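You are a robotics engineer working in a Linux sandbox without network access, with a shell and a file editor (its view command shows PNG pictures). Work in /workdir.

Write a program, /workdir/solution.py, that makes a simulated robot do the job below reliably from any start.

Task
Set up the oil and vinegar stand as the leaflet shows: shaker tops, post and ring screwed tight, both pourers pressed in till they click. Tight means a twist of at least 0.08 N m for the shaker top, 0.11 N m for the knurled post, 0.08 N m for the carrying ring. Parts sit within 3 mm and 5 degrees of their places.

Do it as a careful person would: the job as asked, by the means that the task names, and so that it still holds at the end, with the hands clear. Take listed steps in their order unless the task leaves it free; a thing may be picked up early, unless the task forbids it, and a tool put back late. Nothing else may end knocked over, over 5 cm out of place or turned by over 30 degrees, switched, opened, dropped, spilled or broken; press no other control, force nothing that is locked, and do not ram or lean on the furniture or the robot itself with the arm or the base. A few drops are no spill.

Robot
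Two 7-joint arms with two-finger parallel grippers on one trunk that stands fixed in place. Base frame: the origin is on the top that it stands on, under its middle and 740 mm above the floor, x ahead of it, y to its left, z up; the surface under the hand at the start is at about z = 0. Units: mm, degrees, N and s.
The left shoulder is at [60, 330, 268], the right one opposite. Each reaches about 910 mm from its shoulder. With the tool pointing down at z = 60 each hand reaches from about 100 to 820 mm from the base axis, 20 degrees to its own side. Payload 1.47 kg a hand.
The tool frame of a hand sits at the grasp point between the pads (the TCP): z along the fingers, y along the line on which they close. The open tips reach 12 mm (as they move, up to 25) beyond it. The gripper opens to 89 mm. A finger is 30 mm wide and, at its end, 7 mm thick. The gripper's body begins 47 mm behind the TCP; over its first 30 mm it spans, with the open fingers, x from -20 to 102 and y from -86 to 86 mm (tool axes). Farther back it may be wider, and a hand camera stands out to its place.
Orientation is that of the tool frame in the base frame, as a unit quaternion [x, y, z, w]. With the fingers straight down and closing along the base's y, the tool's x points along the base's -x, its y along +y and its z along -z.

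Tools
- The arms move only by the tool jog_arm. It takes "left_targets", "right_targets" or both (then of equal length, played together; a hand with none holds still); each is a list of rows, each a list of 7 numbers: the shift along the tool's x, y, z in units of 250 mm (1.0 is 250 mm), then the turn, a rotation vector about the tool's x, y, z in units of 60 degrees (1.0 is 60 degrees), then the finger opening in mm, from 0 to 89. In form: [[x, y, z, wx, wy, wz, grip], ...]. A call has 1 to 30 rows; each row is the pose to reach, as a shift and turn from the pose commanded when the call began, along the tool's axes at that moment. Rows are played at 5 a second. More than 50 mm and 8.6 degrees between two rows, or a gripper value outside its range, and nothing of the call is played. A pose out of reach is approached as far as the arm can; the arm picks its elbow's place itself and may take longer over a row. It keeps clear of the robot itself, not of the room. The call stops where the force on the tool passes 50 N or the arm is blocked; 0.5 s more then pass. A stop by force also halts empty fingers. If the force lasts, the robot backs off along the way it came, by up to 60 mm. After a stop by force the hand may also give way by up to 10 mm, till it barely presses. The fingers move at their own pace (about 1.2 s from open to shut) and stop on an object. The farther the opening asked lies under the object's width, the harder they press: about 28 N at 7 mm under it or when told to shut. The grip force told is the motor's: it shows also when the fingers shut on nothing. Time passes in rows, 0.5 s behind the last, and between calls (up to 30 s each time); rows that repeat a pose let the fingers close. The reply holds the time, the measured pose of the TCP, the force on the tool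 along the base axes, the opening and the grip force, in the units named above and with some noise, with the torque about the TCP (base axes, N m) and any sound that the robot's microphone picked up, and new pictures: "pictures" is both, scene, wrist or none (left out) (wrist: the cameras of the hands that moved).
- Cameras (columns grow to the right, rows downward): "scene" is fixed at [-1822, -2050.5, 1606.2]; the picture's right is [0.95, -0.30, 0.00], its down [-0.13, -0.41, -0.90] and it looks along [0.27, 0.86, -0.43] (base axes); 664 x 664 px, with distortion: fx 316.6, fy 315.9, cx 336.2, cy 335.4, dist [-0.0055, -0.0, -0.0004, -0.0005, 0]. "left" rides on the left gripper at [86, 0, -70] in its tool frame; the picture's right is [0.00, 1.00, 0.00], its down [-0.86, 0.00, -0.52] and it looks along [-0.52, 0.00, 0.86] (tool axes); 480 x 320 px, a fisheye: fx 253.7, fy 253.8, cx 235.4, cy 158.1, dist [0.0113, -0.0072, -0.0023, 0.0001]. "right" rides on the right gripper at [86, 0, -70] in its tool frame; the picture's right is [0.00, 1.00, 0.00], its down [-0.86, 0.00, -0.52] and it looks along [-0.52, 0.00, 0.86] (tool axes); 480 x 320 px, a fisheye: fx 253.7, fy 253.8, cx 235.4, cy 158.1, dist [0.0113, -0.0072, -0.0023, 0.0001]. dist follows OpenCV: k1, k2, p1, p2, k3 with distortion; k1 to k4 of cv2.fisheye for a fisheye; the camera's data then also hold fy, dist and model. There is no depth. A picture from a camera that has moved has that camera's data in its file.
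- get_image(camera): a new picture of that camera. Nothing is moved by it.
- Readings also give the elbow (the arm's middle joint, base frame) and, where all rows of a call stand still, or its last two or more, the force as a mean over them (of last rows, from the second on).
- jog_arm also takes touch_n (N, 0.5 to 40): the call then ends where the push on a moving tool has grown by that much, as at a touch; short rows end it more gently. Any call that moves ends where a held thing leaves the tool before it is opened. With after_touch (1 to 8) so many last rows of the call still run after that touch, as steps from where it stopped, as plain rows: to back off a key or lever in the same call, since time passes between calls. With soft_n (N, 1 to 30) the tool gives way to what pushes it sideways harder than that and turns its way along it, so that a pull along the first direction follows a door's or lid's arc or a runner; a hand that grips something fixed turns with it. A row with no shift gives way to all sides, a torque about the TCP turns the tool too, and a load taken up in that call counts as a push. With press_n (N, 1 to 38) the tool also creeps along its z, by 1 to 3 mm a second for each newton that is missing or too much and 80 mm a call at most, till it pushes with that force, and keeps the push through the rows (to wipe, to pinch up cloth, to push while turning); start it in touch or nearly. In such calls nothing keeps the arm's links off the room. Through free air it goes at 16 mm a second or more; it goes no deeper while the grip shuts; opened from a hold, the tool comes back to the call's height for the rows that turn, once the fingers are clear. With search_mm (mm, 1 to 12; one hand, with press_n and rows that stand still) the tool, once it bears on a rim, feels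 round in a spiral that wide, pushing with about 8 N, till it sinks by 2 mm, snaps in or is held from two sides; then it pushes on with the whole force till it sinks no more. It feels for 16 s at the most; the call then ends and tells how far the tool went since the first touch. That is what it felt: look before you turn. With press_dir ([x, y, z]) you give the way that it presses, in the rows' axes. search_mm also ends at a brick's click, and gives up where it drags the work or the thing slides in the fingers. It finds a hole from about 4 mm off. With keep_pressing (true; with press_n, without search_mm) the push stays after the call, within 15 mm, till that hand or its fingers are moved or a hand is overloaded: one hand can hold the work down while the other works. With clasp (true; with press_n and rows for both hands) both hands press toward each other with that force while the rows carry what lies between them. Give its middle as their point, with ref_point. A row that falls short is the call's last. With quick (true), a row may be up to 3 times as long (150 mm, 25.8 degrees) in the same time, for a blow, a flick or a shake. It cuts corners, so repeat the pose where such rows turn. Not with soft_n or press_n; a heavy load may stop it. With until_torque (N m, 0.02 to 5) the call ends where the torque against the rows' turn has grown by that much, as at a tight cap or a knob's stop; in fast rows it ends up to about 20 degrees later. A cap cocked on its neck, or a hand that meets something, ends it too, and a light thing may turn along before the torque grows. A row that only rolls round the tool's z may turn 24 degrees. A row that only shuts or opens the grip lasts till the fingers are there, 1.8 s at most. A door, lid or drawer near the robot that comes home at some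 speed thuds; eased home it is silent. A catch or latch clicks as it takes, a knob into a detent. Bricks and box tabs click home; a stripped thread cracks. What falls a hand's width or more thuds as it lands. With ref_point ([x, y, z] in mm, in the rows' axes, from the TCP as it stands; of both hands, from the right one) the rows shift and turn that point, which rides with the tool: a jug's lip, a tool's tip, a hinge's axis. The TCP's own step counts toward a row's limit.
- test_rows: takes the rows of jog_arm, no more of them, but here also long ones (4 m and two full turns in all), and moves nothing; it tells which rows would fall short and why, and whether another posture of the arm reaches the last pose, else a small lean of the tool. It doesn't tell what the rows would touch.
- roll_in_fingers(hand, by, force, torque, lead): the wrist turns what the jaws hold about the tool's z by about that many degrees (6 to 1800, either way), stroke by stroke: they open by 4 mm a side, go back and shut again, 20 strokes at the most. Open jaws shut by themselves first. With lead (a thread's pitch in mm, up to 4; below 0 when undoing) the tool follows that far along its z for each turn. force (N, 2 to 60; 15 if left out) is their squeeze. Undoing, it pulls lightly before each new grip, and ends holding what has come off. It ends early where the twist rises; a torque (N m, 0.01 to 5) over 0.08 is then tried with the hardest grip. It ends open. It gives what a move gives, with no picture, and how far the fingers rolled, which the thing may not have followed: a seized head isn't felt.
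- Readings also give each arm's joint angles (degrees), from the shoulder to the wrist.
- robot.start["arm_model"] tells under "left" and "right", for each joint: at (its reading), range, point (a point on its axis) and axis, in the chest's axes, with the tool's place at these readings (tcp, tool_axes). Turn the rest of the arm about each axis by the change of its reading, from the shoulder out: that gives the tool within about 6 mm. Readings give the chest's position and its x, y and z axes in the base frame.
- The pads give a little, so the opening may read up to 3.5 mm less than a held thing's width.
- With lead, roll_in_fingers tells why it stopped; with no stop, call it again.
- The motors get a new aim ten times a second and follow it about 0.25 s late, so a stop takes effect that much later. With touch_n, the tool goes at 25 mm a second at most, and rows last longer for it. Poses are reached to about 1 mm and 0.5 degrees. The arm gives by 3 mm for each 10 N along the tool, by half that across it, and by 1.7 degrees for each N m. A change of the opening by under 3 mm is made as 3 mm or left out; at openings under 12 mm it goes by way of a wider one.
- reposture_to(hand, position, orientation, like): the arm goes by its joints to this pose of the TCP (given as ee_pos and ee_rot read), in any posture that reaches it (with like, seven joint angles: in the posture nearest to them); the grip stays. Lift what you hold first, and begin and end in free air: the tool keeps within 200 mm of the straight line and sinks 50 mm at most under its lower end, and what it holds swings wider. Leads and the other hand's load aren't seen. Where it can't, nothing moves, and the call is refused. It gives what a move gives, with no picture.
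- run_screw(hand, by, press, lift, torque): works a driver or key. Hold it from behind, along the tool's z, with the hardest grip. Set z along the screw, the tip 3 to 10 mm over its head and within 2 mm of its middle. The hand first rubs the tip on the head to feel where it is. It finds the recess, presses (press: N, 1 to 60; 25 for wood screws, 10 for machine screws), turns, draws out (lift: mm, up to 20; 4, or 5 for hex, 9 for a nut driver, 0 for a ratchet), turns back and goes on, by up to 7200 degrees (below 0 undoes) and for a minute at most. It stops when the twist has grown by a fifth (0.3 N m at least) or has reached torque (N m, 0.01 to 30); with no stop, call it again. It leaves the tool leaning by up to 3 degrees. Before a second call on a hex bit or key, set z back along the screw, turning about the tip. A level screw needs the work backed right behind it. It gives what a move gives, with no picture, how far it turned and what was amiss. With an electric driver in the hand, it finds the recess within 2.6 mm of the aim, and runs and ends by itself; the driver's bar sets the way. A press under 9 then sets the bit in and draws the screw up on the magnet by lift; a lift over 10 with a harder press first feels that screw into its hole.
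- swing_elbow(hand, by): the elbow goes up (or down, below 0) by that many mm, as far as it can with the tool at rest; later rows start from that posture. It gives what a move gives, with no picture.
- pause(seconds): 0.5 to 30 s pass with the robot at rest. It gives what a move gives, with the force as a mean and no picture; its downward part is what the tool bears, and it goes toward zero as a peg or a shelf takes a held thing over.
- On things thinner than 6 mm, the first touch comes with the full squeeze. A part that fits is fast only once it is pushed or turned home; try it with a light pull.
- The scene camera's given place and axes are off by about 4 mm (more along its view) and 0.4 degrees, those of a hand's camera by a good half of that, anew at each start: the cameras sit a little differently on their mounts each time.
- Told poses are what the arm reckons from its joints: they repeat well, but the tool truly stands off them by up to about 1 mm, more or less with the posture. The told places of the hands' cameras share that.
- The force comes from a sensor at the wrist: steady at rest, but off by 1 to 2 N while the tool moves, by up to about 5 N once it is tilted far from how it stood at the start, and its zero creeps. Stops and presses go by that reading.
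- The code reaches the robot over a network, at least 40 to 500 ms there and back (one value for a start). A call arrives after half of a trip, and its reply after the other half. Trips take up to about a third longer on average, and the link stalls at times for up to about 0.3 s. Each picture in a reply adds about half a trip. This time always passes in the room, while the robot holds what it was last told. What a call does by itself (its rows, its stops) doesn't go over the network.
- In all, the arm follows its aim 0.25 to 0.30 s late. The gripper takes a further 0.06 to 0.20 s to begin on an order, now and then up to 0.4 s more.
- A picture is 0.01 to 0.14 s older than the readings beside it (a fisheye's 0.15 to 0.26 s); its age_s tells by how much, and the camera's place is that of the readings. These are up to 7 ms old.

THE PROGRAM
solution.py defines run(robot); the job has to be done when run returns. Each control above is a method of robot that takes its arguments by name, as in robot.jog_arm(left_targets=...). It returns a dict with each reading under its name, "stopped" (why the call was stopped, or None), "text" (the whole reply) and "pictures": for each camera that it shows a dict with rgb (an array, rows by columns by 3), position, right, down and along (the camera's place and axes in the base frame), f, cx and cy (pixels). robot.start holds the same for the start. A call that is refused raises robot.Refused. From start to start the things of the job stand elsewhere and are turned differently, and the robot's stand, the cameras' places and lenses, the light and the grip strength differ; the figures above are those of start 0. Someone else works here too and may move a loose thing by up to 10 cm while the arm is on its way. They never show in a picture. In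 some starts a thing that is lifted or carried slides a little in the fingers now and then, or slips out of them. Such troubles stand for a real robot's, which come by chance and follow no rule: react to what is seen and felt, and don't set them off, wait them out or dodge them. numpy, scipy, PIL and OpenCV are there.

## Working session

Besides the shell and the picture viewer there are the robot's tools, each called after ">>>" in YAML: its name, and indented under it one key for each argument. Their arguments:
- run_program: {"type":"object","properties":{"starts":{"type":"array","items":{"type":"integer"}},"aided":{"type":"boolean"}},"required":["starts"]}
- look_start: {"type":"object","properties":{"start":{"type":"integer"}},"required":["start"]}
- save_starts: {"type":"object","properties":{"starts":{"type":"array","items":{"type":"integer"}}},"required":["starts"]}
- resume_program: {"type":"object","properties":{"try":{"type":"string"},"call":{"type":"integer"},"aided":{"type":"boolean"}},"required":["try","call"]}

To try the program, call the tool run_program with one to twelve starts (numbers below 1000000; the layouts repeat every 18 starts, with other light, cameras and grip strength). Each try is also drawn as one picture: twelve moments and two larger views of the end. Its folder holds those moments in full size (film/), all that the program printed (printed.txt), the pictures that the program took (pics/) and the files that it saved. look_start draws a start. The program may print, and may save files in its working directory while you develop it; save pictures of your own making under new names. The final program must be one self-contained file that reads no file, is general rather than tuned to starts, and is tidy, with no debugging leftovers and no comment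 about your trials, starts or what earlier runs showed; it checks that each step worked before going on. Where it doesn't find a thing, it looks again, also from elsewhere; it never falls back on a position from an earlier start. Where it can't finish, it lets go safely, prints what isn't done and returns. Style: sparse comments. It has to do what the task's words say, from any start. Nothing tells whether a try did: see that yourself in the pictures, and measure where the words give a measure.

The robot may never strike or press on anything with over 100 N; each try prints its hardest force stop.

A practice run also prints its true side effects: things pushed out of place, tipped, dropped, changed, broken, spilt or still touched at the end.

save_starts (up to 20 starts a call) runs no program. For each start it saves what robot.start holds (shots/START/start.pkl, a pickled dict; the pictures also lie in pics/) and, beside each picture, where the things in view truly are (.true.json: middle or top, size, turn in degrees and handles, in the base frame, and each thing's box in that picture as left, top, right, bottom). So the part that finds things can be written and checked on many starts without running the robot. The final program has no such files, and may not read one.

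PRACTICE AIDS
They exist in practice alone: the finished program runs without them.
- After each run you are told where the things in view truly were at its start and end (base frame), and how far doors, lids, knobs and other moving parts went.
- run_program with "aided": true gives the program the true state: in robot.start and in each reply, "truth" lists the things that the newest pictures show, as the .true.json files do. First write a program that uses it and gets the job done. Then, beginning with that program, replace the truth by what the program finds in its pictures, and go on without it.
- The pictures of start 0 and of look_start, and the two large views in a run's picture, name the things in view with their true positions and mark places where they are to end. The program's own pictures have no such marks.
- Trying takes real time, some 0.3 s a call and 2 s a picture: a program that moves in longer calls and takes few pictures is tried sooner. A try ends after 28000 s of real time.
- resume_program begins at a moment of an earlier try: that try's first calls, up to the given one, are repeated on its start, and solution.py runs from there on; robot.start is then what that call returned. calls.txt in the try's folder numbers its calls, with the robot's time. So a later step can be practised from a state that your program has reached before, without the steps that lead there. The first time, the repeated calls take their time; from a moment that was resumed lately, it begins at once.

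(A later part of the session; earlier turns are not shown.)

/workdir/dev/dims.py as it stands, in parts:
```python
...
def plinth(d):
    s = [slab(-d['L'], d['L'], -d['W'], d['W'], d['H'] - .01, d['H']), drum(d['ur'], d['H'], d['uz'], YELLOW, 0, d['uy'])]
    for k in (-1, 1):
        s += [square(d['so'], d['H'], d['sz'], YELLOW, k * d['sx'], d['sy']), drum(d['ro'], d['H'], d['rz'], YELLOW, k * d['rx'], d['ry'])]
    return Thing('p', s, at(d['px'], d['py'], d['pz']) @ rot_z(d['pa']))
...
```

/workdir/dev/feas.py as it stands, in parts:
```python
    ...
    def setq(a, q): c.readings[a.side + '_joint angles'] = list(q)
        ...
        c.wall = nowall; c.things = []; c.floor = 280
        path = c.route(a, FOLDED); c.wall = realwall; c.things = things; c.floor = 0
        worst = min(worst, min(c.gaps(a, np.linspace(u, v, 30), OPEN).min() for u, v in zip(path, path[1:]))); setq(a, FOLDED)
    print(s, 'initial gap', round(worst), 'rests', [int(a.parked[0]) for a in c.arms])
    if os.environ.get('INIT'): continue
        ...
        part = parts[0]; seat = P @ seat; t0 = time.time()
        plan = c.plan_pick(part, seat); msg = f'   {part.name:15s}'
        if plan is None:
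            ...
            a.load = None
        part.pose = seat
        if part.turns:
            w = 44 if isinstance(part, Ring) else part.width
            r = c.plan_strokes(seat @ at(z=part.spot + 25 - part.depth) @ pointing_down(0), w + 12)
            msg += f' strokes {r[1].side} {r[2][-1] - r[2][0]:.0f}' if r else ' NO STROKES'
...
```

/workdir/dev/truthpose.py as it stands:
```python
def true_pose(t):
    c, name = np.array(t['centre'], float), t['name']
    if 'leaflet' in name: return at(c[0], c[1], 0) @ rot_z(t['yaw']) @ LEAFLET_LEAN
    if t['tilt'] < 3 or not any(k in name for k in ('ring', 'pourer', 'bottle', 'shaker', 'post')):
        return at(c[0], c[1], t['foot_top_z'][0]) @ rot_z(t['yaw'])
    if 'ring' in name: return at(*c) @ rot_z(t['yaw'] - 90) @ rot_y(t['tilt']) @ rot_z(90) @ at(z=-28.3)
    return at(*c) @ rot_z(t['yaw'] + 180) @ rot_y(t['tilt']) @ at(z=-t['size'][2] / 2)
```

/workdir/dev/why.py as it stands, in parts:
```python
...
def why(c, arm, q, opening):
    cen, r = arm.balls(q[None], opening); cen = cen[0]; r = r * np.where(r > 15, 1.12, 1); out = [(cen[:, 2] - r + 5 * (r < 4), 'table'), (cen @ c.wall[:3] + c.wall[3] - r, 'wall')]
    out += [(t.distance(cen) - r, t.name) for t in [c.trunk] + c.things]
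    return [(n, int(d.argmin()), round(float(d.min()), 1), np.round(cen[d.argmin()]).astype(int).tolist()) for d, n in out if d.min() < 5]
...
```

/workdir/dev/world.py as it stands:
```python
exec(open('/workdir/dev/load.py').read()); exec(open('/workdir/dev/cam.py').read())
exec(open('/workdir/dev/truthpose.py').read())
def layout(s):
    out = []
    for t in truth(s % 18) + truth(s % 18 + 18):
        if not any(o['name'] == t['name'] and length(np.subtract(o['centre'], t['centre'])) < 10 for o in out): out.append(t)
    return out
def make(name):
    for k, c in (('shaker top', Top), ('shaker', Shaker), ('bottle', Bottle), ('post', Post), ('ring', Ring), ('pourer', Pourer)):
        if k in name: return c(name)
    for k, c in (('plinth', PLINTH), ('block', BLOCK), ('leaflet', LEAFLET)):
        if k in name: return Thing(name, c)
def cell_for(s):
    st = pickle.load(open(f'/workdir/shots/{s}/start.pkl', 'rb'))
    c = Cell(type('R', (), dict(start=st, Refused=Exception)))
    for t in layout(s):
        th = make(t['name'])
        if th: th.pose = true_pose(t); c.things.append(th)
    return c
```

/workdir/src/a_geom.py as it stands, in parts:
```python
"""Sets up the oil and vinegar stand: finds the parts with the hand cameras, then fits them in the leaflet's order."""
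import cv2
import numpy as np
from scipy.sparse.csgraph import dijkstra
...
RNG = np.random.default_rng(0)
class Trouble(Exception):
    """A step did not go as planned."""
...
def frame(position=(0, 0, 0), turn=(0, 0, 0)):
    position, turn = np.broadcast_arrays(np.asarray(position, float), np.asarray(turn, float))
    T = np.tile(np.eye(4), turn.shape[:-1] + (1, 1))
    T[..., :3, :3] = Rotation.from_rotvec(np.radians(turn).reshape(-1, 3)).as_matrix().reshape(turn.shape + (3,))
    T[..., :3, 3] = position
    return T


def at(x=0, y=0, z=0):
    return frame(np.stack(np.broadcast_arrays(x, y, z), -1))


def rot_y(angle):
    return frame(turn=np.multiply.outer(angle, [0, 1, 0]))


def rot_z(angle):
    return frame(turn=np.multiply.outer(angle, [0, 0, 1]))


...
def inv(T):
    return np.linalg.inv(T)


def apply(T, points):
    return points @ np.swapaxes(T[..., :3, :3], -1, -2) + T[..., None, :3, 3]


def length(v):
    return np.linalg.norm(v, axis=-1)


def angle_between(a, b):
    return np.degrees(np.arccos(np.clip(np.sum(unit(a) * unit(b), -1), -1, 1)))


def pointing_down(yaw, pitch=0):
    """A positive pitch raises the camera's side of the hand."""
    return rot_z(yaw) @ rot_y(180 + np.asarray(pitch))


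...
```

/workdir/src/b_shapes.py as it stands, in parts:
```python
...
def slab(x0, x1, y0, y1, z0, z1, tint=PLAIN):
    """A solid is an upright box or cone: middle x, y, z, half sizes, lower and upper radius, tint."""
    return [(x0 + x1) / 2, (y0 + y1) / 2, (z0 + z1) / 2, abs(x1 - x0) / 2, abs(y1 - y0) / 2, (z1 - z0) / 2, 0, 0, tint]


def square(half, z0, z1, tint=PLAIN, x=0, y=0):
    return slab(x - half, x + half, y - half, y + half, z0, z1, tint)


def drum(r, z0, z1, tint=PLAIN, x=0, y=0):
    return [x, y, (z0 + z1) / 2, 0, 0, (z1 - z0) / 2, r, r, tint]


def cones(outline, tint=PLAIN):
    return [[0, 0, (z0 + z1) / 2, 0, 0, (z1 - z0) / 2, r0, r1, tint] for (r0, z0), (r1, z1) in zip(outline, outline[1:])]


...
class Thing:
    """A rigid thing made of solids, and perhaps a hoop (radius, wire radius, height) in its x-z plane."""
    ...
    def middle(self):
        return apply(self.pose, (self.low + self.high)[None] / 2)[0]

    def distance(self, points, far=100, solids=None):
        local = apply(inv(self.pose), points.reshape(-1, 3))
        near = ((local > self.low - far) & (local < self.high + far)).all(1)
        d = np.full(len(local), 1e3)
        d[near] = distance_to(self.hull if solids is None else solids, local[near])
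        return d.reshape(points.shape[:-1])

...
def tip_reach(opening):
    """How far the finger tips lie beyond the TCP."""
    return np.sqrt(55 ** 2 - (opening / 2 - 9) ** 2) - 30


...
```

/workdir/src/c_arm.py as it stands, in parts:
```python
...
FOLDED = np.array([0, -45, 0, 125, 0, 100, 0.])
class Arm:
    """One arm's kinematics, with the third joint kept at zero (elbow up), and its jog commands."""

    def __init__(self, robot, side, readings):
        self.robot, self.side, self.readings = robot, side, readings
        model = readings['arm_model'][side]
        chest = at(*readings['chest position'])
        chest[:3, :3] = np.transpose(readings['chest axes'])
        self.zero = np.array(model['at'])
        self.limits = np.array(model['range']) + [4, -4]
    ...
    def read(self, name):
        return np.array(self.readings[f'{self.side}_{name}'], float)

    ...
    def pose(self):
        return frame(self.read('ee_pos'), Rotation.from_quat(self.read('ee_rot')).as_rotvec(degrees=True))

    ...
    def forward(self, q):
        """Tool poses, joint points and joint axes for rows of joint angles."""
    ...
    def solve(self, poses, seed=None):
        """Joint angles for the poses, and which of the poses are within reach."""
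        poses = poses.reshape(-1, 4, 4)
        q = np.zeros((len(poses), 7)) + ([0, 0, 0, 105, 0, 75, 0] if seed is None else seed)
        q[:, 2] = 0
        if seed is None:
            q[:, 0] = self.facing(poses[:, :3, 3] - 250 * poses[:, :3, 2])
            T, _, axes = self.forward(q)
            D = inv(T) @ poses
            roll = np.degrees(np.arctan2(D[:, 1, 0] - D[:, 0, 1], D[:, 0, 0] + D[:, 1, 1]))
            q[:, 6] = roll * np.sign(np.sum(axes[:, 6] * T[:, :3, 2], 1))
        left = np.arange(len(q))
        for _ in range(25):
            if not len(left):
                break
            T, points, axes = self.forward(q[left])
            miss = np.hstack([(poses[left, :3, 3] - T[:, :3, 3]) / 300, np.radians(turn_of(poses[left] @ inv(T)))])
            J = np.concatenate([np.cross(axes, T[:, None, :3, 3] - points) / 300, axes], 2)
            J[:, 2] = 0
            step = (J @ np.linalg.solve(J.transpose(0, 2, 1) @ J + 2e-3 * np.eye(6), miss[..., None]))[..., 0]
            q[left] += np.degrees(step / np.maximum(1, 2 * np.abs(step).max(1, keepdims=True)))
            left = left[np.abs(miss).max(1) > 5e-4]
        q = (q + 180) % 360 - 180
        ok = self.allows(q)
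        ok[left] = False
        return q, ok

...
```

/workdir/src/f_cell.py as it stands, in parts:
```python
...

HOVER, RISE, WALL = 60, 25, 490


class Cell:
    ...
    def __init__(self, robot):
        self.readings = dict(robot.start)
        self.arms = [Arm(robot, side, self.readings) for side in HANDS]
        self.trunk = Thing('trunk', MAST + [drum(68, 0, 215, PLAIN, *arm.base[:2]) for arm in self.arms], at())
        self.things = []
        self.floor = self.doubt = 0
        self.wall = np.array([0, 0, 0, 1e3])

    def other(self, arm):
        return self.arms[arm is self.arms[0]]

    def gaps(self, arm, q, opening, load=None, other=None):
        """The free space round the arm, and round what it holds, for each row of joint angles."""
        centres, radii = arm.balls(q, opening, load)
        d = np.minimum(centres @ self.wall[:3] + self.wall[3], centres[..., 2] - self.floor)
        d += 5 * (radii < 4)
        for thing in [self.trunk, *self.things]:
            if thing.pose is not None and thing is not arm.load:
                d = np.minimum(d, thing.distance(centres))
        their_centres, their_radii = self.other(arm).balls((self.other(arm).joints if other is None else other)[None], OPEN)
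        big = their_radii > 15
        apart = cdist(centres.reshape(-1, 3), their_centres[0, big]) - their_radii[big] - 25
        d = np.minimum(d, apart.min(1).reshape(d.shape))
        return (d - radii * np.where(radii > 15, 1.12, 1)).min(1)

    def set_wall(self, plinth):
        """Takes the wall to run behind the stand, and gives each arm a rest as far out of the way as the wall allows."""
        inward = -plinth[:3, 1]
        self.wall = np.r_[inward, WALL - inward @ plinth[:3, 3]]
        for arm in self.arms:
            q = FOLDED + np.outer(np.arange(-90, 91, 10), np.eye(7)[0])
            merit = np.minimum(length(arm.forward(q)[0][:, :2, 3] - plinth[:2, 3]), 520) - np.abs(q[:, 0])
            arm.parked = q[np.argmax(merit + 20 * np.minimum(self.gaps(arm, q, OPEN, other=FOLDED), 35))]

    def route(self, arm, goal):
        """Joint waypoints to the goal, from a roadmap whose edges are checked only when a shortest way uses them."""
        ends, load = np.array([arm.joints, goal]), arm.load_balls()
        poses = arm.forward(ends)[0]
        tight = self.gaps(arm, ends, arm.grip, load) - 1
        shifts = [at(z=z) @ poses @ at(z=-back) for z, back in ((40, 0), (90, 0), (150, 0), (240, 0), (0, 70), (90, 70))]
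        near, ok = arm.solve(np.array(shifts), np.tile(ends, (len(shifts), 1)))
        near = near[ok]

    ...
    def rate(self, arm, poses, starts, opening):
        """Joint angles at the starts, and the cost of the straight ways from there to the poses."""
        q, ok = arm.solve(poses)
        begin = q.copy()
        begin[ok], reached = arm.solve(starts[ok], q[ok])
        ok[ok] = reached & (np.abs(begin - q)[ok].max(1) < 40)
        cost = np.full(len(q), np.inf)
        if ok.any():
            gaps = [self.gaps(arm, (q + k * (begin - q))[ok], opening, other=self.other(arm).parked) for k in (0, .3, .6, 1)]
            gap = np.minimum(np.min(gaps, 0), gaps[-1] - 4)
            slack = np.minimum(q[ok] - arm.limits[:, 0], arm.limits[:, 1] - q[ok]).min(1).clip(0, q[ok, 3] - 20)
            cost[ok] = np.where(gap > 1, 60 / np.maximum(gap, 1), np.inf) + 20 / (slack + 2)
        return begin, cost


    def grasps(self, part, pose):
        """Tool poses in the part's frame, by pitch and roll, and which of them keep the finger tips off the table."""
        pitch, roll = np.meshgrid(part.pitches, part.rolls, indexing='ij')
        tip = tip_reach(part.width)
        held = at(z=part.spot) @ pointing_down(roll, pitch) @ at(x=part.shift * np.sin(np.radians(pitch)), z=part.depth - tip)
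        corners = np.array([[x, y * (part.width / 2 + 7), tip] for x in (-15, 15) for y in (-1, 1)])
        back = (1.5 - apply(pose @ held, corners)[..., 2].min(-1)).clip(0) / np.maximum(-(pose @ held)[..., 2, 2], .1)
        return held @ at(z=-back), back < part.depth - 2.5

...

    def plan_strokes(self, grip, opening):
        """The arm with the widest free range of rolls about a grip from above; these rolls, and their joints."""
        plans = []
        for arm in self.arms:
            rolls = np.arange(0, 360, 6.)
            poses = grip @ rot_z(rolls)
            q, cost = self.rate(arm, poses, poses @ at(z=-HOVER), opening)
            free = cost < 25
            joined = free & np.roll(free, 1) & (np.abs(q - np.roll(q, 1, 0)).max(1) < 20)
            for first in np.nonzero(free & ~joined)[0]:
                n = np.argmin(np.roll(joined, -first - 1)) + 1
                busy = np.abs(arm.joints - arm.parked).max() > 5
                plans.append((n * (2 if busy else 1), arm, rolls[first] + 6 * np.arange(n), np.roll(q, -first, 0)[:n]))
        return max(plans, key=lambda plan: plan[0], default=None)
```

View /tmp/m.png

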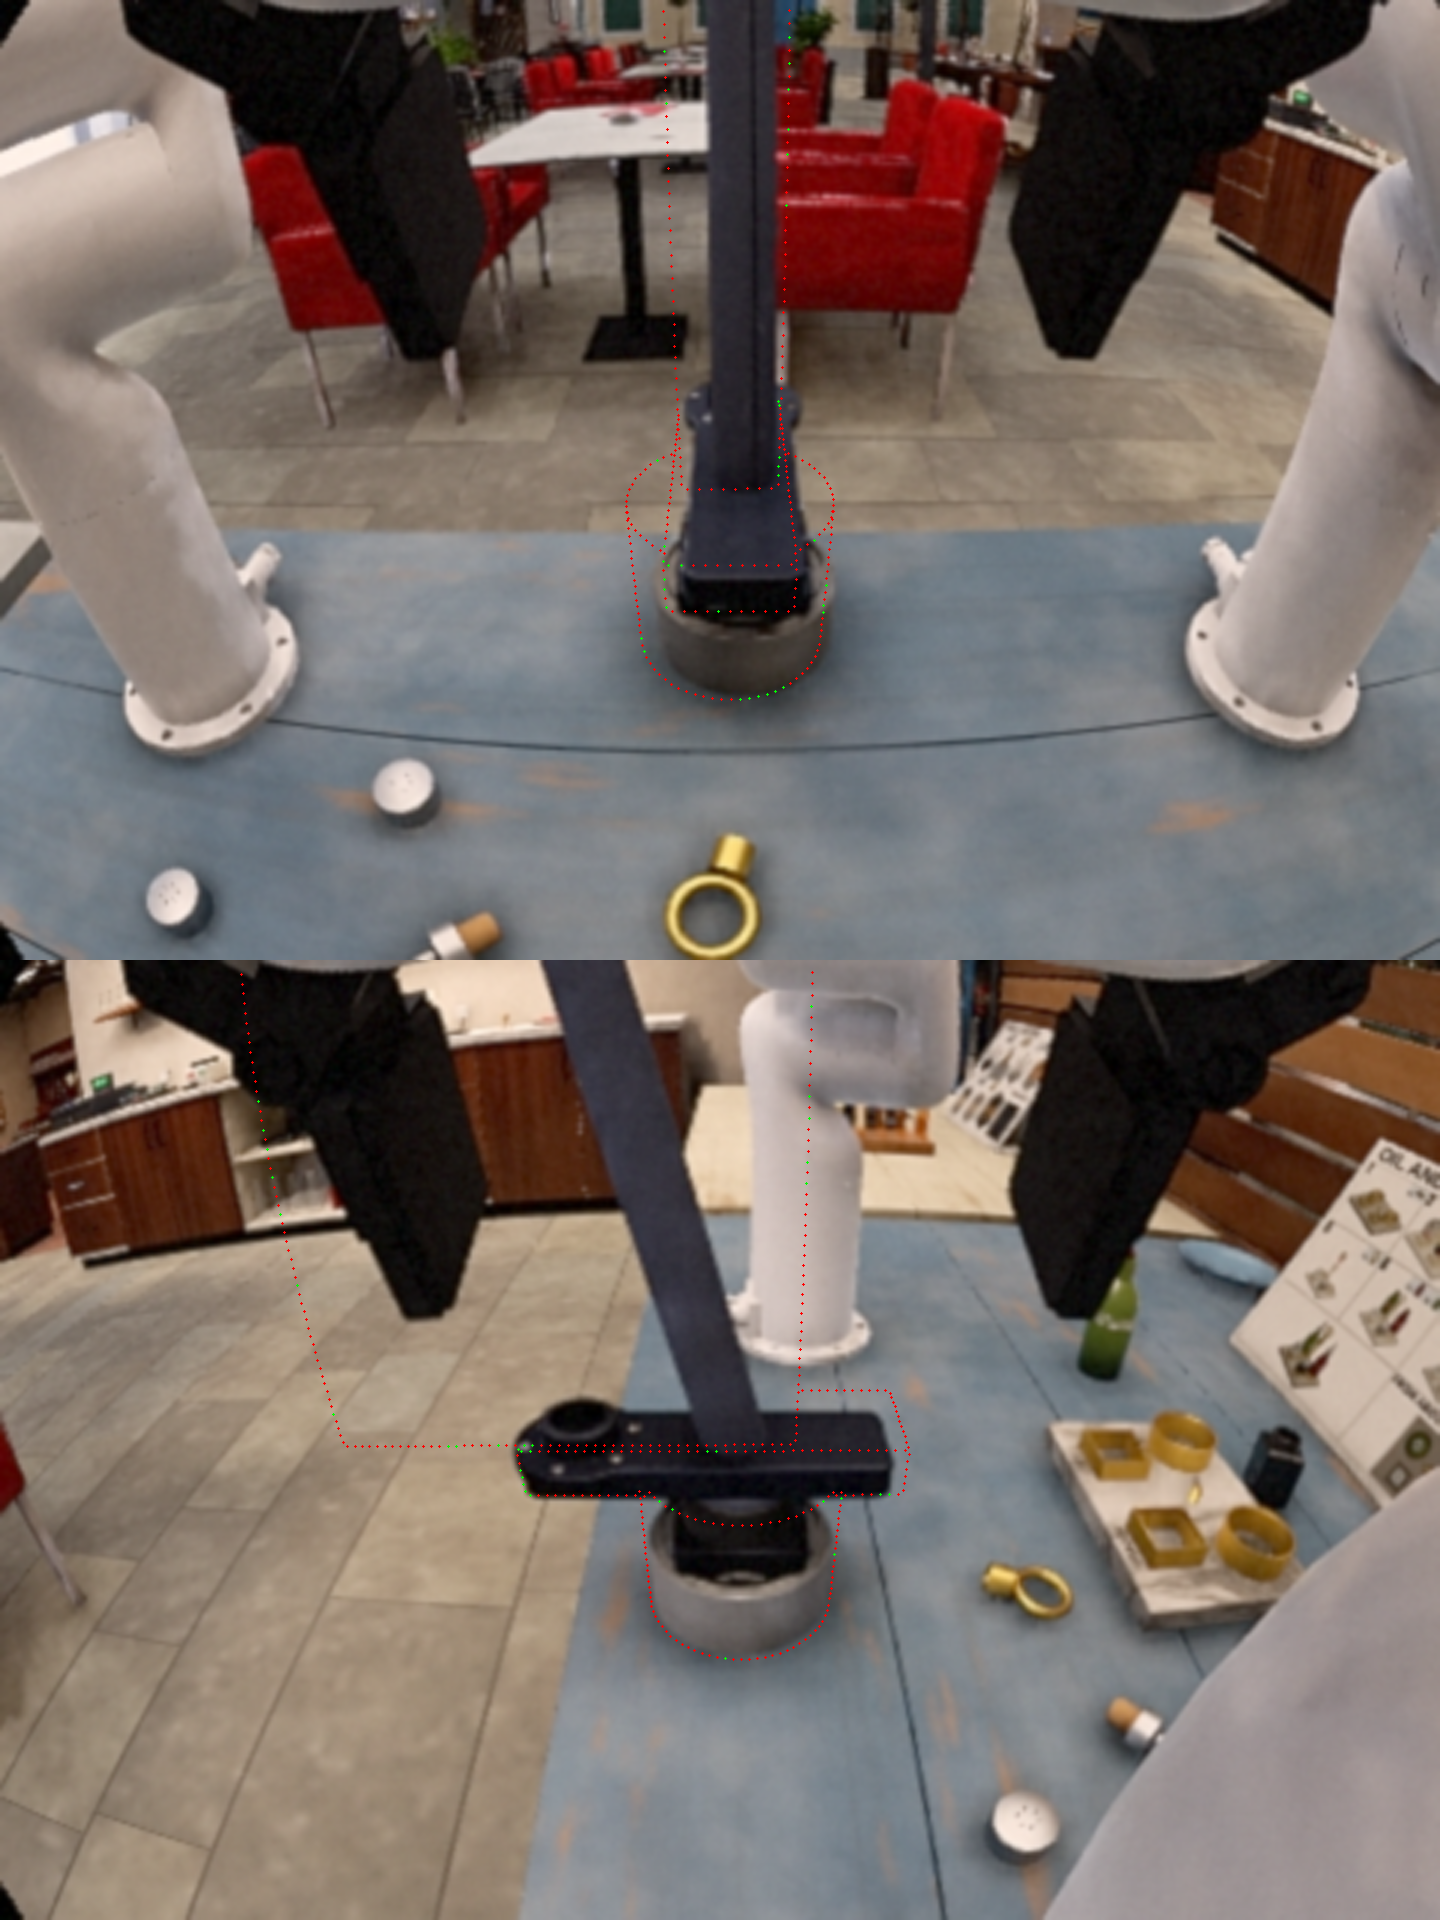

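```bash
cd /workdir; cat > src/e_parts.py <<'E'
# ---------------------------------------------------------------- the things of the job

# A part is gripped at the height spot, where it is width wide, with the finger tips depth beyond that point.
# A hand that comes from the side sits higher by shift. Pitch 0 is a hand that comes along the part's axis.
Hold = namedtuple('Hold', 'spot width depth shift pitches')
FROM_ABOVE = (0, 15, -15, 30, -30, 45, 60, 75, 90, 105)
ANY_WAY = (0, 30, -30, 45, -45, 60, -60, 75, -75, 90, -90, 105, -105, 120, -120, 135, -135, 150, -150, 180)


class Part(Thing):
    """A part with z along its axis. The first hold serves to fit it, the others only to move it."""
    hoop = None
    rolls = spins = np.arange(0, 360, 15)
    turns = travel = 0

    def __init__(self, name):
        super().__init__(name, self.solids, hoop=self.hoop)


class Shaker(Part):
    solids = [square(17.05, 0, 45.9), drum(12.2, 45.9, 57), drum(9.6, 56, 57, HOLE)]
    holds = [Hold(37, 34, 9, 0, FROM_ABOVE), Hold(25, 34, 9, 0, ANY_WAY)]
    rolls = spins = np.arange(0, 360, 90)
    rests = [at(), at(z=17) @ rot_y(90)]
    overlap = 16


class Top(Part):
    solids = [drum(16, 0, 15), drum(12, 15, 17, UNSEEN)]
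    holds = [Hold(9, 32.8, 5, 0, FROM_ABOVE), Hold(8, 32.8, 6, 0, ANY_WAY)]
    rests = [at(), at(z=16.5) @ rot_y(90), at(z=17) @ rot_y(180)]
    overlap, turns, travel = 4, 1.5, 5


class Post(Part):
    solids = [drum(8.6, 0, 14, YELLOW), drum(5.8, 14, 106, YELLOW), drum(9.9, 106, 129.5, YELLOW),
              drum(3.1, 129.5, 139.5, YELLOW)]
    holds = [Hold(118, 20, 9, 0, FROM_ABOVE), Hold(70, 12, 7, 0, ANY_WAY)]
    rests = [at(z=9) @ rot_y(89.4)]
    overlap, turns, travel = 7, 3, 4


class Ring(Part):
    solids, hoop = [drum(8.7, 0, 13.5, YELLOW), drum(5, 13.5, 18, UNSEEN)], (16.9, 2.8, 36)
    holds = [Hold(36, 40.7, 6, -5, (98, 90, 82, 105)), Hold(7, 17.6, 7, -9, ANY_WAY)]
    rolls = np.array([90, 270])
    rests = [at(z=10.6) @ rot_y(98) @ rot_z(90)]
    overlap, turns, travel = 6, 3, 4


class Bottle(Part):
    solids = [drum(22.4, 0, 70), *cones([(22.4, 70), (20.8, 81), (16.1, 89), (10.75, 95)]), drum(10.75, 95, 116),
              drum(8.6, 115, 116, HOLE)]
    holds = [Hold(106, 22, 8, 6, FROM_ABOVE), Hold(55, 45.5, 12, 0, ANY_WAY)]
    rests = [at(), at(z=23) @ rot_y(90)]
    overlap = 20


class Pourer(Part):
    solids = [*cones([(5.6, 0), (7.8, 17.4)], RED), drum(10.9, 17.4, 28.5), *cones([(3.6, 28.5), (1.5, 62)])]
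    holds = [Hold(23, 21.6, 8, 11, (90, 82, 98, 75, 105)), Hold(23, 21.6, 8, 0, ANY_WAY)]
    rests = [at(z=11) @ rot_y(90)]
    overlap = 15


SQUARE_SEATS = [(-45.5, -36.2), (45.5, -36.2)]
ROUND_SEATS = [(-58.2, 30), (58.2, 30)]
STUD = (0, 12)
PLINTH = [slab(-100, 100, -70, 70, 17.8, 18.8), slab(-99, 99, -69, 69, 0, 17, UNSEEN),
          drum(3.5, 19, 31.5, YELLOW, *STUD),
          *(square(20.2, 19, 36.2, YELLOW, *xy) for xy in SQUARE_SEATS),
          *(drum(26.5, 19, 40.2, YELLOW, *xy) for xy in ROUND_SEATS)]
BLOCK = [slab(-100, 100, -28, 28, 0, 20, RED)]
LEAFLET = [slab(-210, 210, 0, 1, 0, 305), slab(-209, 209, 2, 100, 0, 290, UNSEEN)]
LEAFLET_LEAN = frame([0, -95, 0], [-29.5, 0, 0])
MAST = [drum(52, 0, 45), drum(38, 45, 92), slab(-105, 72, -25, 25, 90, 110),
        *(slab(-60 - z / 4, 42 - z / 4.5, -20, 20, z, z + 130) for z in range(110, 900, 130))]


E
python - <<'E'
p='/workdir/src/a_geom.py'; s=open(p).read()
s=s.replace("import cv2\n","from collections import namedtuple\n\nimport cv2\n")
open(p,'w').write(s)
p='/workdir/src/f_cell.py'; s=open(p).read()
s=s.replace("""        self.trunk = Thing('trunk', MAST + [drum(68, 0, 215, PLAIN, *arm.base[:2]) for arm in self.arms], at())
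""","""        feet = [drum(r, 0, z, PLAIN, *arm.base[:2]) for arm in self.arms for r, z in ((67, 18), (52, 215))]
        self.trunk = Thing('trunk', MAST + feet, at())
""")
s=s.replace("        d += 5 * (radii < 4)\n","        d += 8 * ((radii < 4) & (d > 4))\n")
a=s.index("    def grasps(self"); b=s.index("    def plan_strokes")
s=s[:a]+'''    def pick_options(self, arm, part, hold):
        """For each pitch, the best way to take the part, with the finger tips kept off the table."""
        pitch, roll = np.meshgrid(hold.pitches, part.rolls, indexing='ij')
        tip = tip_reach(hold.width)
        poses = part.pose @ at(z=hold.spot) @ pointing_down(roll, pitch)
        poses = poses @ at(x=hold.shift * np.sin(np.radians(pitch)), z=hold.depth - tip)
        corners = np.array([[x, y * (hold.width / 2 + 7), tip] for x in (-15, 15) for y in (-1, 1)])
        back = (1.5 - apply(poses, corners)[..., 2].min(-1)).clip(0) / np.maximum(-poses[..., 2, 2], .1)
        poses, ok = poses @ at(z=-back), (back < hold.depth - 2.2) & (poses[..., 2, 2] < .1)
        best = {}
        for spare, extra in ((26, 0), (11, 4)):
            q, cost = np.zeros(ok.shape + (7,)), np.full(ok.shape, np.inf)
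            q[ok], cost[ok] = self.rate(arm, poses[ok], poses[ok] @ at(z=-HOVER), hold.width + spare)
            cost += extra + angle_between(poses[..., :3, 2], [0, 0, -1]) / 8
            for i, j in enumerate(cost.argmin(1)):
                if cost[i, j] < (best[i].cost if i in best else np.inf):
                    best[i] = Plan(cost[i, j], arm, poses[i, j], q[i, j], hold.width + spare, hold)
        return list(best.values())

    def plan_place(self, arm, part, seats, held, hold):
        """The best of the seats for a part that the tool holds at the pose held, in the part's frame."""
        poses, opening = seats @ held, hold.width + 10
        q, cost = self.rate(arm, poses, at(z=part.overlap + RISE) @ poses, opening)
        ok = np.isfinite(cost)
        cost[ok] += self.rate(arm, poses[ok], poses[ok] @ at(z=-HOVER), opening)[1]
        cost += isinstance(part, Ring) * 8 * (np.abs(seats[:, :3, 0] @ seats[0, :3, 0]) < .99)
        i = cost.argmin()
        return Plan(cost[i] / 2, arm, poses[i], q[i], opening, hold)

    def plan_pick(self, part, seats, holds):
        """The cheapest grasp that also serves to put the part on one of the seats."""
        plans = [pick._replace(cost=pick.cost + self.plan_place(arm, part, seats, inv(part.pose) @ pick.pose, hold).cost)
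                 for arm in self.arms for hold in holds for pick in self.pick_options(arm, part, hold)]
        return min((plan for plan in plans if plan.cost < 70), key=lambda plan: plan.cost, default=None)

    def free_spots(self, part, near):
        """Poses of the part at rest on the table, well away from all else, the nearest first."""
        spots = RNG.uniform([150, -450, 0], [650, 450, 0], (600, 3))
        room = np.min([thing.distance(spots + [0, 0, 15], 200) for thing in [self.trunk, *self.things]
                       if thing is not part and thing.pose is not None], 0)
        to_wall = spots @ self.wall[:3] + self.wall[3]
        spots = spots[(room > 45 + part.high[2] / 2) & (to_wall > 300) & (to_wall < 780)]
        for spot in spots[np.argsort(length(spots - near) + 200 * RNG.random(len(spots)))][:30]:
            rest = rot_z(RNG.uniform(0, 360)) @ part.rests[RNG.integers(len(part.rests))]
            yield at(*spot - apply(rest, [[0, 0, part.high[2] / 2]])[0] * [1, 1, 0]) @ rest

    def plan_detour(self, part, seats):
        """A grasp and a place on the table from which the part is easier to fit."""
        start, fallback = part.pose, None
        for spot in self.free_spots(part, part.middle):
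            stops = spot @ rot_z(part.rolls - part.rolls[0])
            plan = self.plan_pick(part, stops, part.holds)
            if plan:
                part.pose = spot
                onward = self.plan_pick(part, seats, part.holds[:1])
                part.pose = start
                if onward and onward.cost < 35:
                    return plan, stops
                if not fallback or spot[2, 2] > fallback[1][0, 2, 2]:
                    fallback = plan, stops
        if not fallback:
            raise Trouble(f'no way to take hold of the {part.name}')
        return fallback

'''+s[b:]
s=s.replace("""            cost[ok] = np.where(gap > 1, 60 / np.maximum(gap, 1), np.inf) + 20 / (slack + 2)
        return begin, cost
""","""            cost[ok] = np.where(gap > 1, 60 / np.maximum(gap, 1), np.inf) + 20 / (slack + 2)
        return begin, cost + np.abs(begin - arm.joints).max(1) / 80 + self.doubt * RNG.random(len(q))
""")
s=s.replace("HOVER, RISE, WALL = 60, 25, 490\n","HOVER, RISE, WALL = 60, 25, 490\nPlan = namedtuple('Plan', 'cost arm pose joints opening hold')\n")
open(p,'w').write(s)
p='/workdir/dev/feas.py'; s=open(p).read()
a=s.index("        plan = c.plan_pick"); b=s.index("        part.pose = seat\n")
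s=s[:a]+'''        seats = seat @ rot_z(part.spins); msg = f'   {part.name:15s}'
        for leg in range(3):
            plan, goal = c.plan_pick(part, seats, part.holds[:1]), seats
            try:
                if plan is None: plan, goal = c.plan_detour(part, seats); msg += f' DETOUR to {goal[0, :3, 3]} hold {part.holds.index(plan.hold)}'
                a = plan.arm; o = c.other(a); setq(o, o.parked); a.grip = plan.opening; held = inv(part.pose) @ plan.pose
                msg += f' {a.side:5s} cost {plan.cost:5.1f} tilt {angle_between(plan.pose[:3, 2], [0, 0, -1]):3.0f} open +{plan.opening - plan.hold.width:.0f}'
                n1 = len(c.route(a, plan.joints)); setq(a, a.solve(plan.pose @ at(z=-45), plan.joints)[0][0]); a.load, a.in_hand, a.grip = part, inv(held), plan.hold.width
                pp = c.plan_place(a, part, goal, held, plan.hold)
                n2 = len(c.route(a, pp.joints)); msg += f' place {pp.cost:5.1f} nodes {n1} {n2} q {np.round(pp.joints).astype(int)}'
                a.load = None; part.pose = pp.pose @ inv(held); setq(a, a.solve(pp.pose @ at(z=-60), pp.joints)[0][0])
            except Trouble as e: msg += ' ' + str(e); a.load = None; setq(a, a.parked); break
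            if goal is seats: break
'''+s[b:]
s=s.replace("w = 44 if isinstance(part, Ring) else part.width","h = part.holds[0]; w = 44 if isinstance(part, Ring) else h.width").replace("part.spot + 25 - part.depth","h.spot + 25 - h.depth")
s=s.replace("        path = c.route(a, FOLDED)","        if a.pose[2, 3] < 330: setq(a, a.joints + a.solve(at(z=330 - a.pose[2, 3]) @ a.pose, a.joints)[0][0] - a.joints)\n        path = c.route(a, FOLDED)")
open(p,'w').write(s)
p='/workdir/src/c_arm.py'; s=open(p).read()
s=s.replace("        q[:, 2] = 0\n        if seed is None:","        if seed is None:")
s=s.replace("with the third joint kept at zero (elbow up)","with the third joint kept still (at zero the elbow is up)")
open(p,'w').write(s)
E
(python dev/feas.py $(seq 0 8) > /tmp/a.txt &  python dev/feas.py $(seq 9 17) > /tmp/b.txt; wait); cat /tmp/a.txt /tmp/b.txt | grep -E "initial|NO|DETOUR|no |missing|open \+11|cost +[3-9][0-9]|strokes [a-z]+ [12]?[0-9][0-9] " | sed 's/np.float64//g'
```

```text
0 initial gap 89 rests [-40, -70]
   pourer          no way to take hold of the pourer 1.9s
1 initial gap 89 rests [-20, -90]
   carrying ring   left  cost  48.7 tilt   0 open +26 place  18.0 nodes 3 3 q [  31   11    0  150  122   88 -164] strokes left 336 0.1s
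2 initial gap -2 rests [-40, 0]
3 initial gap 89 rests [-70, -40]
4 initial gap 68 rests [0, -90]
5 initial gap 89 rests [-10, -90]
6 initial gap 89 rests [-20, -90]
7 initial gap 89 rests [-60, -70]
8 initial gap 73 rests [-60, -70]
   pourer          left  cost  30.8 tilt  15 open +26 place  16.4 nodes 3 5 q [111  -3   0 164 -84  92 161] 2.2s
   pourer          right cost  34.7 tilt  17 open +11 place  11.0 nodes 2 3 q [  19   48    0   91   46  131 -151] 0.4s
9 initial gap 89 rests [-10, -90]
10 initial gap 89 rests [-40, -70]
11 initial gap 89 rests [-60, -70]
12 initial gap 89 rests [-20, -90]
13 initial gap 56 rests [-90, -90]
   missing
   pourer          right cost  21.4 tilt  15 open +11 place   3.8 nodes 2 3 q [  11   28    0  118   46  115 -156] 0.2s
14 initial gap 89 rests [0, -90]
   carrying ring   no way to take hold of the carrying ring strokes left 336 1.8s
15 initial gap 89 rests [-60, -70]
16 initial gap 1 rests [-40, 0]
17 initial gap 64 rests [0, -90]
```

```bash
cd /workdir; cat > /tmp/t.py <<'E'
__name__ = 'x'
exec(open('/workdir/dev/why.py').read())
for s, key, xy in ((0, 'pourer', (67, -185)), (14, 'ring', (489, -313)), (1, 'ring', (208, -196))):
    c = cell_for(s); c.set_wall([t for t in c.things if 'plinth' in t.name][0].pose); c.things = [t for t in c.things if 'post' not in t.name]
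    part = min((t for t in c.things if key in t.name), key=lambda t: length(t.middle[:2] - xy)); print(s, key, part.pose[:3, 2], [a.parked[0] for a in c.arms])
    orig = c.rate
    def rate(arm, poses, starts, opening):
        b, cost = orig(arm, poses, starts, opening); q, ok = arm.solve(poses)
        for p, qq, bb, g, k in zip(poses, q, b, ok, cost):
            tilt = angle_between(p[:3, 2], [0, 0, -1])
            if g and tilt < 35 and opening < hold.width + 15: print('  ', arm.side, round(tilt), p[:3, 0], np.round(qq).astype(int), round(k, 1), why(c, arm, qq, opening), why(c, arm, bb, opening), c.gaps(arm, bb[None], opening, other=c.other(arm).parked))
        return b, cost
    c.rate = rate
    for hold in part.holds:
        print(hold)
        for a in c.arms: c.pick_options(a, part, hold)
E
python /tmp/t.py
```

```text
0 pourer [-0.03  1.    0.  ] [np.float64(-40.0), np.float64(-70.0)]
Hold(spot=23, width=21.6, depth=8, shift=11, pitches=(90, 82, 98, 75, 105))
   left 15 [-0.03  1.    0.  ] [  94   27    0  117  -23   41 -155] inf [('trunk', 2, -5.3, [32, -33, 387])] [('trunk', 1, 0.2, [14, -66, 383])] [-66.73]
   left 15 [-0.03  1.    0.  ] [ 84  27   0 117  24  40 157] inf [] [] [-1.62]
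   left 17 [-0.07  0.99  0.13] [  95   31    0  107  -17   53 -160] inf [('trunk', 2, 4.4, [27, -60, 387])] [] [-89.09]
   left 17 [0.   0.99 0.13] [ 83  31   0 108  18  52 162] inf [] [] [-19.9]
   left 21 [-0.1   0.96  0.25] [  95   37    0   98  -14   63 -163] inf [('trunk', 40, 0.9, [24, -230, 178])] [('trunk', 37, -8.2, [26, -268, 174])] [-104.54]
   left 21 [0.03 0.97 0.25] [ 83  36   0  99  15  63 164] inf [] [] [-32.54]
Hold(spot=23, width=21.6, depth=8, shift=0, pitches=(0, 30, -30, 45, -45, 60, -60, 75, -75, 90, -90, 105, -105, 120, -120, 135, -135, 150, -150, 180))
   left 15 [-0.03  1.    0.  ] [  94   28    0  114  -23   42 -156] inf [('trunk', 2, -3.1, [32, -42, 385])] [] [-73.3]
   left 15 [-0.03  1.    0.  ] [ 84  28   0 115  23  41 158] inf [] [] [-7.26]
   left 0 [ 0.03 -1.   -0.  ] [ 89  27   0 116   0  36   1] inf [('trunk', 38, -28.5, [70, -281, 108])] [('trunk', 38, -28.5, [70, -281, 168])] [-75.88]
   left 15 [ 0.03 -1.   -0.  ] [ 84  28   0 115  23  41 -22] inf [('trunk', 38, -16.9, [96, -280, 108])] [('trunk', 38, -6.3, [112, -279, 165])] [-7.28]
   left 15 [ 0.03 -1.   -0.  ] [ 94  28   0 114 -23  42  24] inf [('trunk', 38, -28.2, [45, -282, 108])] [('trunk', 38, -22.0, [29, -282, 165])] [-73.3]
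   left 15 [ 0.03 -0.97 -0.26] [89 37  0 97  0 61  1] inf [('trunk', 38, -50.0, [71, -304, 84])] [('trunk', 38, -62.6, [72, -319, 142])] [-95.47]
   left 30 [ 0.03 -0.87 -0.5 ] [89 52  0 71  0 86  1] inf [('trunk', 38, -63.5, [72, -320, 56])] [('trunk', 39, -56.5, [72, -339, 149])] [-98.53]
   right 30 [-0.03  0.87 -0.5 ] [ 89 -10   0 167  -2  53  -1] inf [] [('trunk', 38, -16.3, [62, -36, 108])] [-16.33]
14 ring [ 0.57 -0.81 -0.14] [np.float64(0.0), np.float64(-90.0)]
Hold(spot=36, width=40.7, depth=6, shift=-5, pitches=(98, 90, 82, 105))
   right 0 [ 0.57 -0.82 -0.  ] [  2  15   0 137   0  28  57] inf [('fittings block', 24, -10.0, [515, -298, 6])] [] [42.96]
   right 8 [ 0.57 -0.81 -0.14] [  0  17   0 132  11  36  45] inf [('fittings block', 23, -13.3, [508, -289, 10])] [] [42.75]
Hold(spot=7, width=17.6, depth=7, shift=-9, pitches=(0, 30, -30, 45, -45, 60, -60, 75, -75, 90, -90, 105, -105, 120, -120, 135, -135, 150, -150, 180))
   left 7 [ 0.57 -0.81  0.12] [56 68  0 46  0 59  1] inf [('carrying ring', 12, 2.1, [464, -309, 9]), ('fittings block', 24, -6.9, [487, -279, 7])] [] [43.26]
   right 23 [ 0.53 -0.75 -0.39] [ -3  20   0 126  23  51  34] inf [('carrying ring', 12, 3.4, [463, -308, 6]), ('fittings block', 29, -6.4, [497, -288, 21])] [] [37.96]
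   right 23 [-0.53  0.75  0.39] [  -3   20    0  126   23   51 -146] inf [('carrying ring', 23, 3.4, [463, -308, 6]), ('fittings block', 13, -6.4, [497, -288, 21])] [] [37.96]
   right 8 [ 0.57 -0.81 -0.14] [  3  14   0 136  12  34  48] inf [('carrying ring', 12, 2.8, [464, -308, 6]), ('fittings block', 24, -6.0, [486, -278, 8])] [] [42.25]
   right 8 [-0.57  0.81  0.14] [   3   14    0  136   12   34 -132] inf [('carrying ring', 23, 2.8, [464, -308, 6]), ('fittings block', 11, -6.0, [486, -278, 8])] [] [42.25]
   right 7 [ 0.57 -0.81  0.12] [  7  11   0 143 -16  23  77] inf [('carrying ring', 12, 2.1, [464, -309, 9]), ('fittings block', 24, -6.9, [487, -279, 7])] [] [43.26]
   right 7 [-0.57  0.81 -0.12] [   7   11    0  143  -16   23 -103] inf [('carrying ring', 23, 2.1, [464, -309, 9]), ('fittings block', 11, -6.9, [487, -279, 7])] [] [43.26]
1 ring [-0.61  0.78 -0.14] [np.float64(-20.0), np.float64(-90.0)]
Hold(spot=36, width=40.7, depth=6, shift=-5, pitches=(98, 90, 82, 105))
   left 0 [-0.62  0.79 -0.  ] [  74   31    0  111    0   38 -158] 28.6 [] [] [6.24]
   left 8 [-0.61  0.78 -0.14] [  75   27    0  119   -7   26 -151] inf [] [] [-1.83]
Hold(spot=7, width=17.6, depth=7, shift=-9, pitches=(0, 30, -30, 45, -45, 60, -60, 75, -75, 90, -90, 105, -105, 120, -120, 135, -135, 150, -150, 180))
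   left 8 [-0.61  0.78 -0.14] [  74   31    0  112   -6   30 -153] 38.2 [('carrying ring', 25, 2.8, [205, -222, 6])] [] [5.64]
   left 8 [ 0.61 -0.78  0.14] [ 74  31   0 112  -6  30  27] 39.8 [('carrying ring', 10, 2.8, [205, -222, 6])] [] [5.64]
   left 7 [-0.61  0.78  0.12] [  72   39    0   94    3   53 -162] 30.6 [('carrying ring', 25, 2.1, [205, -221, 9])] [] [9.6]
   left 7 [ 0.61 -0.78 -0.12] [72 39  0 94  3 53 18] 30.7 [('carrying ring', 10, 2.1, [205, -221, 9])] [] [9.59]
```

```bash
cd /workdir; python - <<'E'
import re
p='/workdir/src/e_parts.py'; s=open(p).read()
s=re.sub(r'Hold\((\d+),', r'Hold(at(z=\1),', s)
s=s.replace("""    holds = [Hold(at(z=36), 40.7, 6, -5, (98, 90, 82, 105)), Hold(at(z=7), 17.6, 7, -9, ANY_WAY)]
""","""    holds = [Hold(at(z=36), 40.7, 6, -5, (98, 90, 82, 105)), Hold(at(z=7), 17.6, 7, -9, ANY_WAY),
             Hold(frame([0, 0, 28], [8, 0, 0]) @ rot_y(90), 57, 6, 0, (90, -90))]
""")
s=s.replace("""    holds = [Hold(at(z=23), 21.6, 8, 11, (90, 82, 98, 75, 105)), Hold(at(z=23), 21.6, 8, 0, ANY_WAY)]
""","""    holds = [Hold(at(z=23), 21.6, 8, 11, (90, 82, 98, 75, 105)), Hold(at(z=23), 21.6, 8, 0, ANY_WAY),
             Hold(at(z=31) @ rot_y(90), 62, 8, 0, (0, 180))]
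""")
s=s.replace("# A part is gripped at the height spot, where it is width wide, with the finger tips depth beyond that point.\n# A hand that comes from the side sits higher by shift. Pitch 0 is a hand that comes along the part's axis.",
"# A part is gripped at spot, where it is width wide, with the finger tips depth beyond that point.\n# Pitch 0 is a hand that comes down the spot's z axis; one that comes from the side sits higher by shift.")
open(p,'w').write(s)
p='/workdir/src/f_cell.py'; s=open(p).read()
s=s.replace("part.pose @ at(z=hold.spot) @ pointing_down","part.pose @ hold.spot @ pointing_down")
s=s.replace("their_radii[big] - 25","their_radii[big] - 8")
a=s.index("        for arm in self.arms:\n            q = FOLDED +"); b=s.index("    def route(")
s=s[:a]+'''        q = np.array([[q1, *fold] for q1 in range(-90, 31, 10) for fold in (FOLDED[1:], (0, 0, 95, 0, 85, 0))], float)
        for arm in self.arms:
            merit = np.minimum(length(arm.forward(q)[0][:, :2, 3] - plinth[:2, 3]), 520) - np.abs(q[:, 0]) + 2 * q[:, 1]
            arm.parked = q[np.argmax(merit + 20 * np.minimum(self.gaps(arm, q, OPEN, other=FOLDED), 35))]

'''+s[b:]
open(p,'w').write(s)
p='/workdir/dev/feas.py'; s=open(p).read()
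s=s.replace("at(z=h.spot + 25 - h.depth)","h.spot @ at(z=25 - h.depth)").replace("part.holds.index(plan.hold)","[h is plan.hold for h in part.holds].index(True)").replace("[int(a.parked[0]) for a in c.arms]","[a.parked[:2].tolist() for a in c.arms]")
open(p,'w').write(s)
E
(python dev/feas.py $(seq 0 8) > /tmp/a.txt &  python dev/feas.py $(seq 9 17) > /tmp/b.txt; wait); cat /tmp/a.txt /tmp/b.txt | grep -E "initial|NO|DETOUR|no |missing|open \+11|cost +[3-9][0-9]|strokes [a-z]+ [12]?[0-9][0-9] " | sed 's/np.float64//g'; python -c "
exec(open('/workdir/dev/world.py').read())
print([t for t in layout(14) if 'block' in t['name'] or 'ring' in t['name']])
r=Ring('r'); print(r.rests[0] @ r.holds[2].spot @ pointing_down(np.array([90,270]), 90))"
```

```text
0 initial gap 89 rests [[-10.0, 0.0], [-30.0, 0.0]]
1 initial gap 89 rests [[-20.0, -45.0], [-40.0, 0.0]]
2 initial gap -2 rests [[-30.0, 0.0], [0.0, 0.0]]
3 initial gap 89 rests [[-30.0, 0.0], [-10.0, 0.0]]
4 initial gap 48 rests [[0.0, -45.0], [-30.0, 0.0]]
5 initial gap 81 rests [[-10.0, -45.0], [-50.0, 0.0]]
6 initial gap 89 rests [[-20.0, -45.0], [-40.0, 0.0]]
7 initial gap 89 rests [[-60.0, -45.0], [-20.0, 0.0]]
8 initial gap 73 rests [[-60.0, -45.0], [-20.0, 0.0]]
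   pourer          left  cost  30.8 tilt  15 open +26 no free way for the left arm 1.8s
   pourer          right cost  34.7 tilt  17 open +11 place  11.0 nodes 2 3 q [  19   48    0   91   46  131 -151] 0.4s
9 initial gap 89 rests [[-10.0, -45.0], [-50.0, 0.0]]
10 initial gap 89 rests [[-10.0, 0.0], [-30.0, 0.0]]
11 initial gap 89 rests [[-60.0, -45.0], [-20.0, 0.0]]
   pourer          right cost  19.9 tilt  15 open +26 no free way for the right arm 1.8s
12 initial gap 89 rests [[-20.0, -45.0], [-40.0, 0.0]]
13 initial gap 56 rests [[-90.0, -45.0], [-20.0, 0.0]]
   missing
   pourer          right cost  21.4 tilt  15 open +11 place   3.8 nodes 2 3 q [  11   28    0  118   46  115 -156] 0.2s
14 initial gap 89 rests [[0.0, -45.0], [-50.0, 0.0]]
   carrying ring   no way to take hold of the carrying ring strokes left 336 1.8s
15 initial gap 89 rests [[-60.0, -45.0], [-20.0, 0.0]]
16 initial gap 1 rests [[-30.0, 0.0], [0.0, 0.0]]
17 initial gap 64 rests [[0.0, -45.0], [-40.0, 0.0]]
[{'name': 'carrying ring', 'centre': [489.0, -313.0, 7.0], 'size': [43.0, 18.0, 57.0], 'yaw': 35.0, 'tilt': 98, 'foot_top_z': [-6.0, 20.0], 'box': [338, 134, 371, 158]}, {'name': 'fittings block', 'centre': [574.0, -326.0, 10.0], 'size': [200.0, 56.0, 20.0], 'yaw': -42.0, 'tilt': 0, 'foot_top_z': [0.0, 20.0], 'box': [287, 139, 388, 228]}]
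[[[ 0.    0.96 -0.28 27.73]
  [ 1.   -0.   -0.    0.  ]
  [-0.   -0.28 -0.96  6.7 ]
  [ 0.    0.    0.    1.  ]]

 [[ 0.   -0.96  0.28 27.73]
  [ 1.    0.   -0.    0.  ]
  [-0.    0.28  0.96  6.7 ]
  [ 0.    0.    0.    1.  ]]]
```

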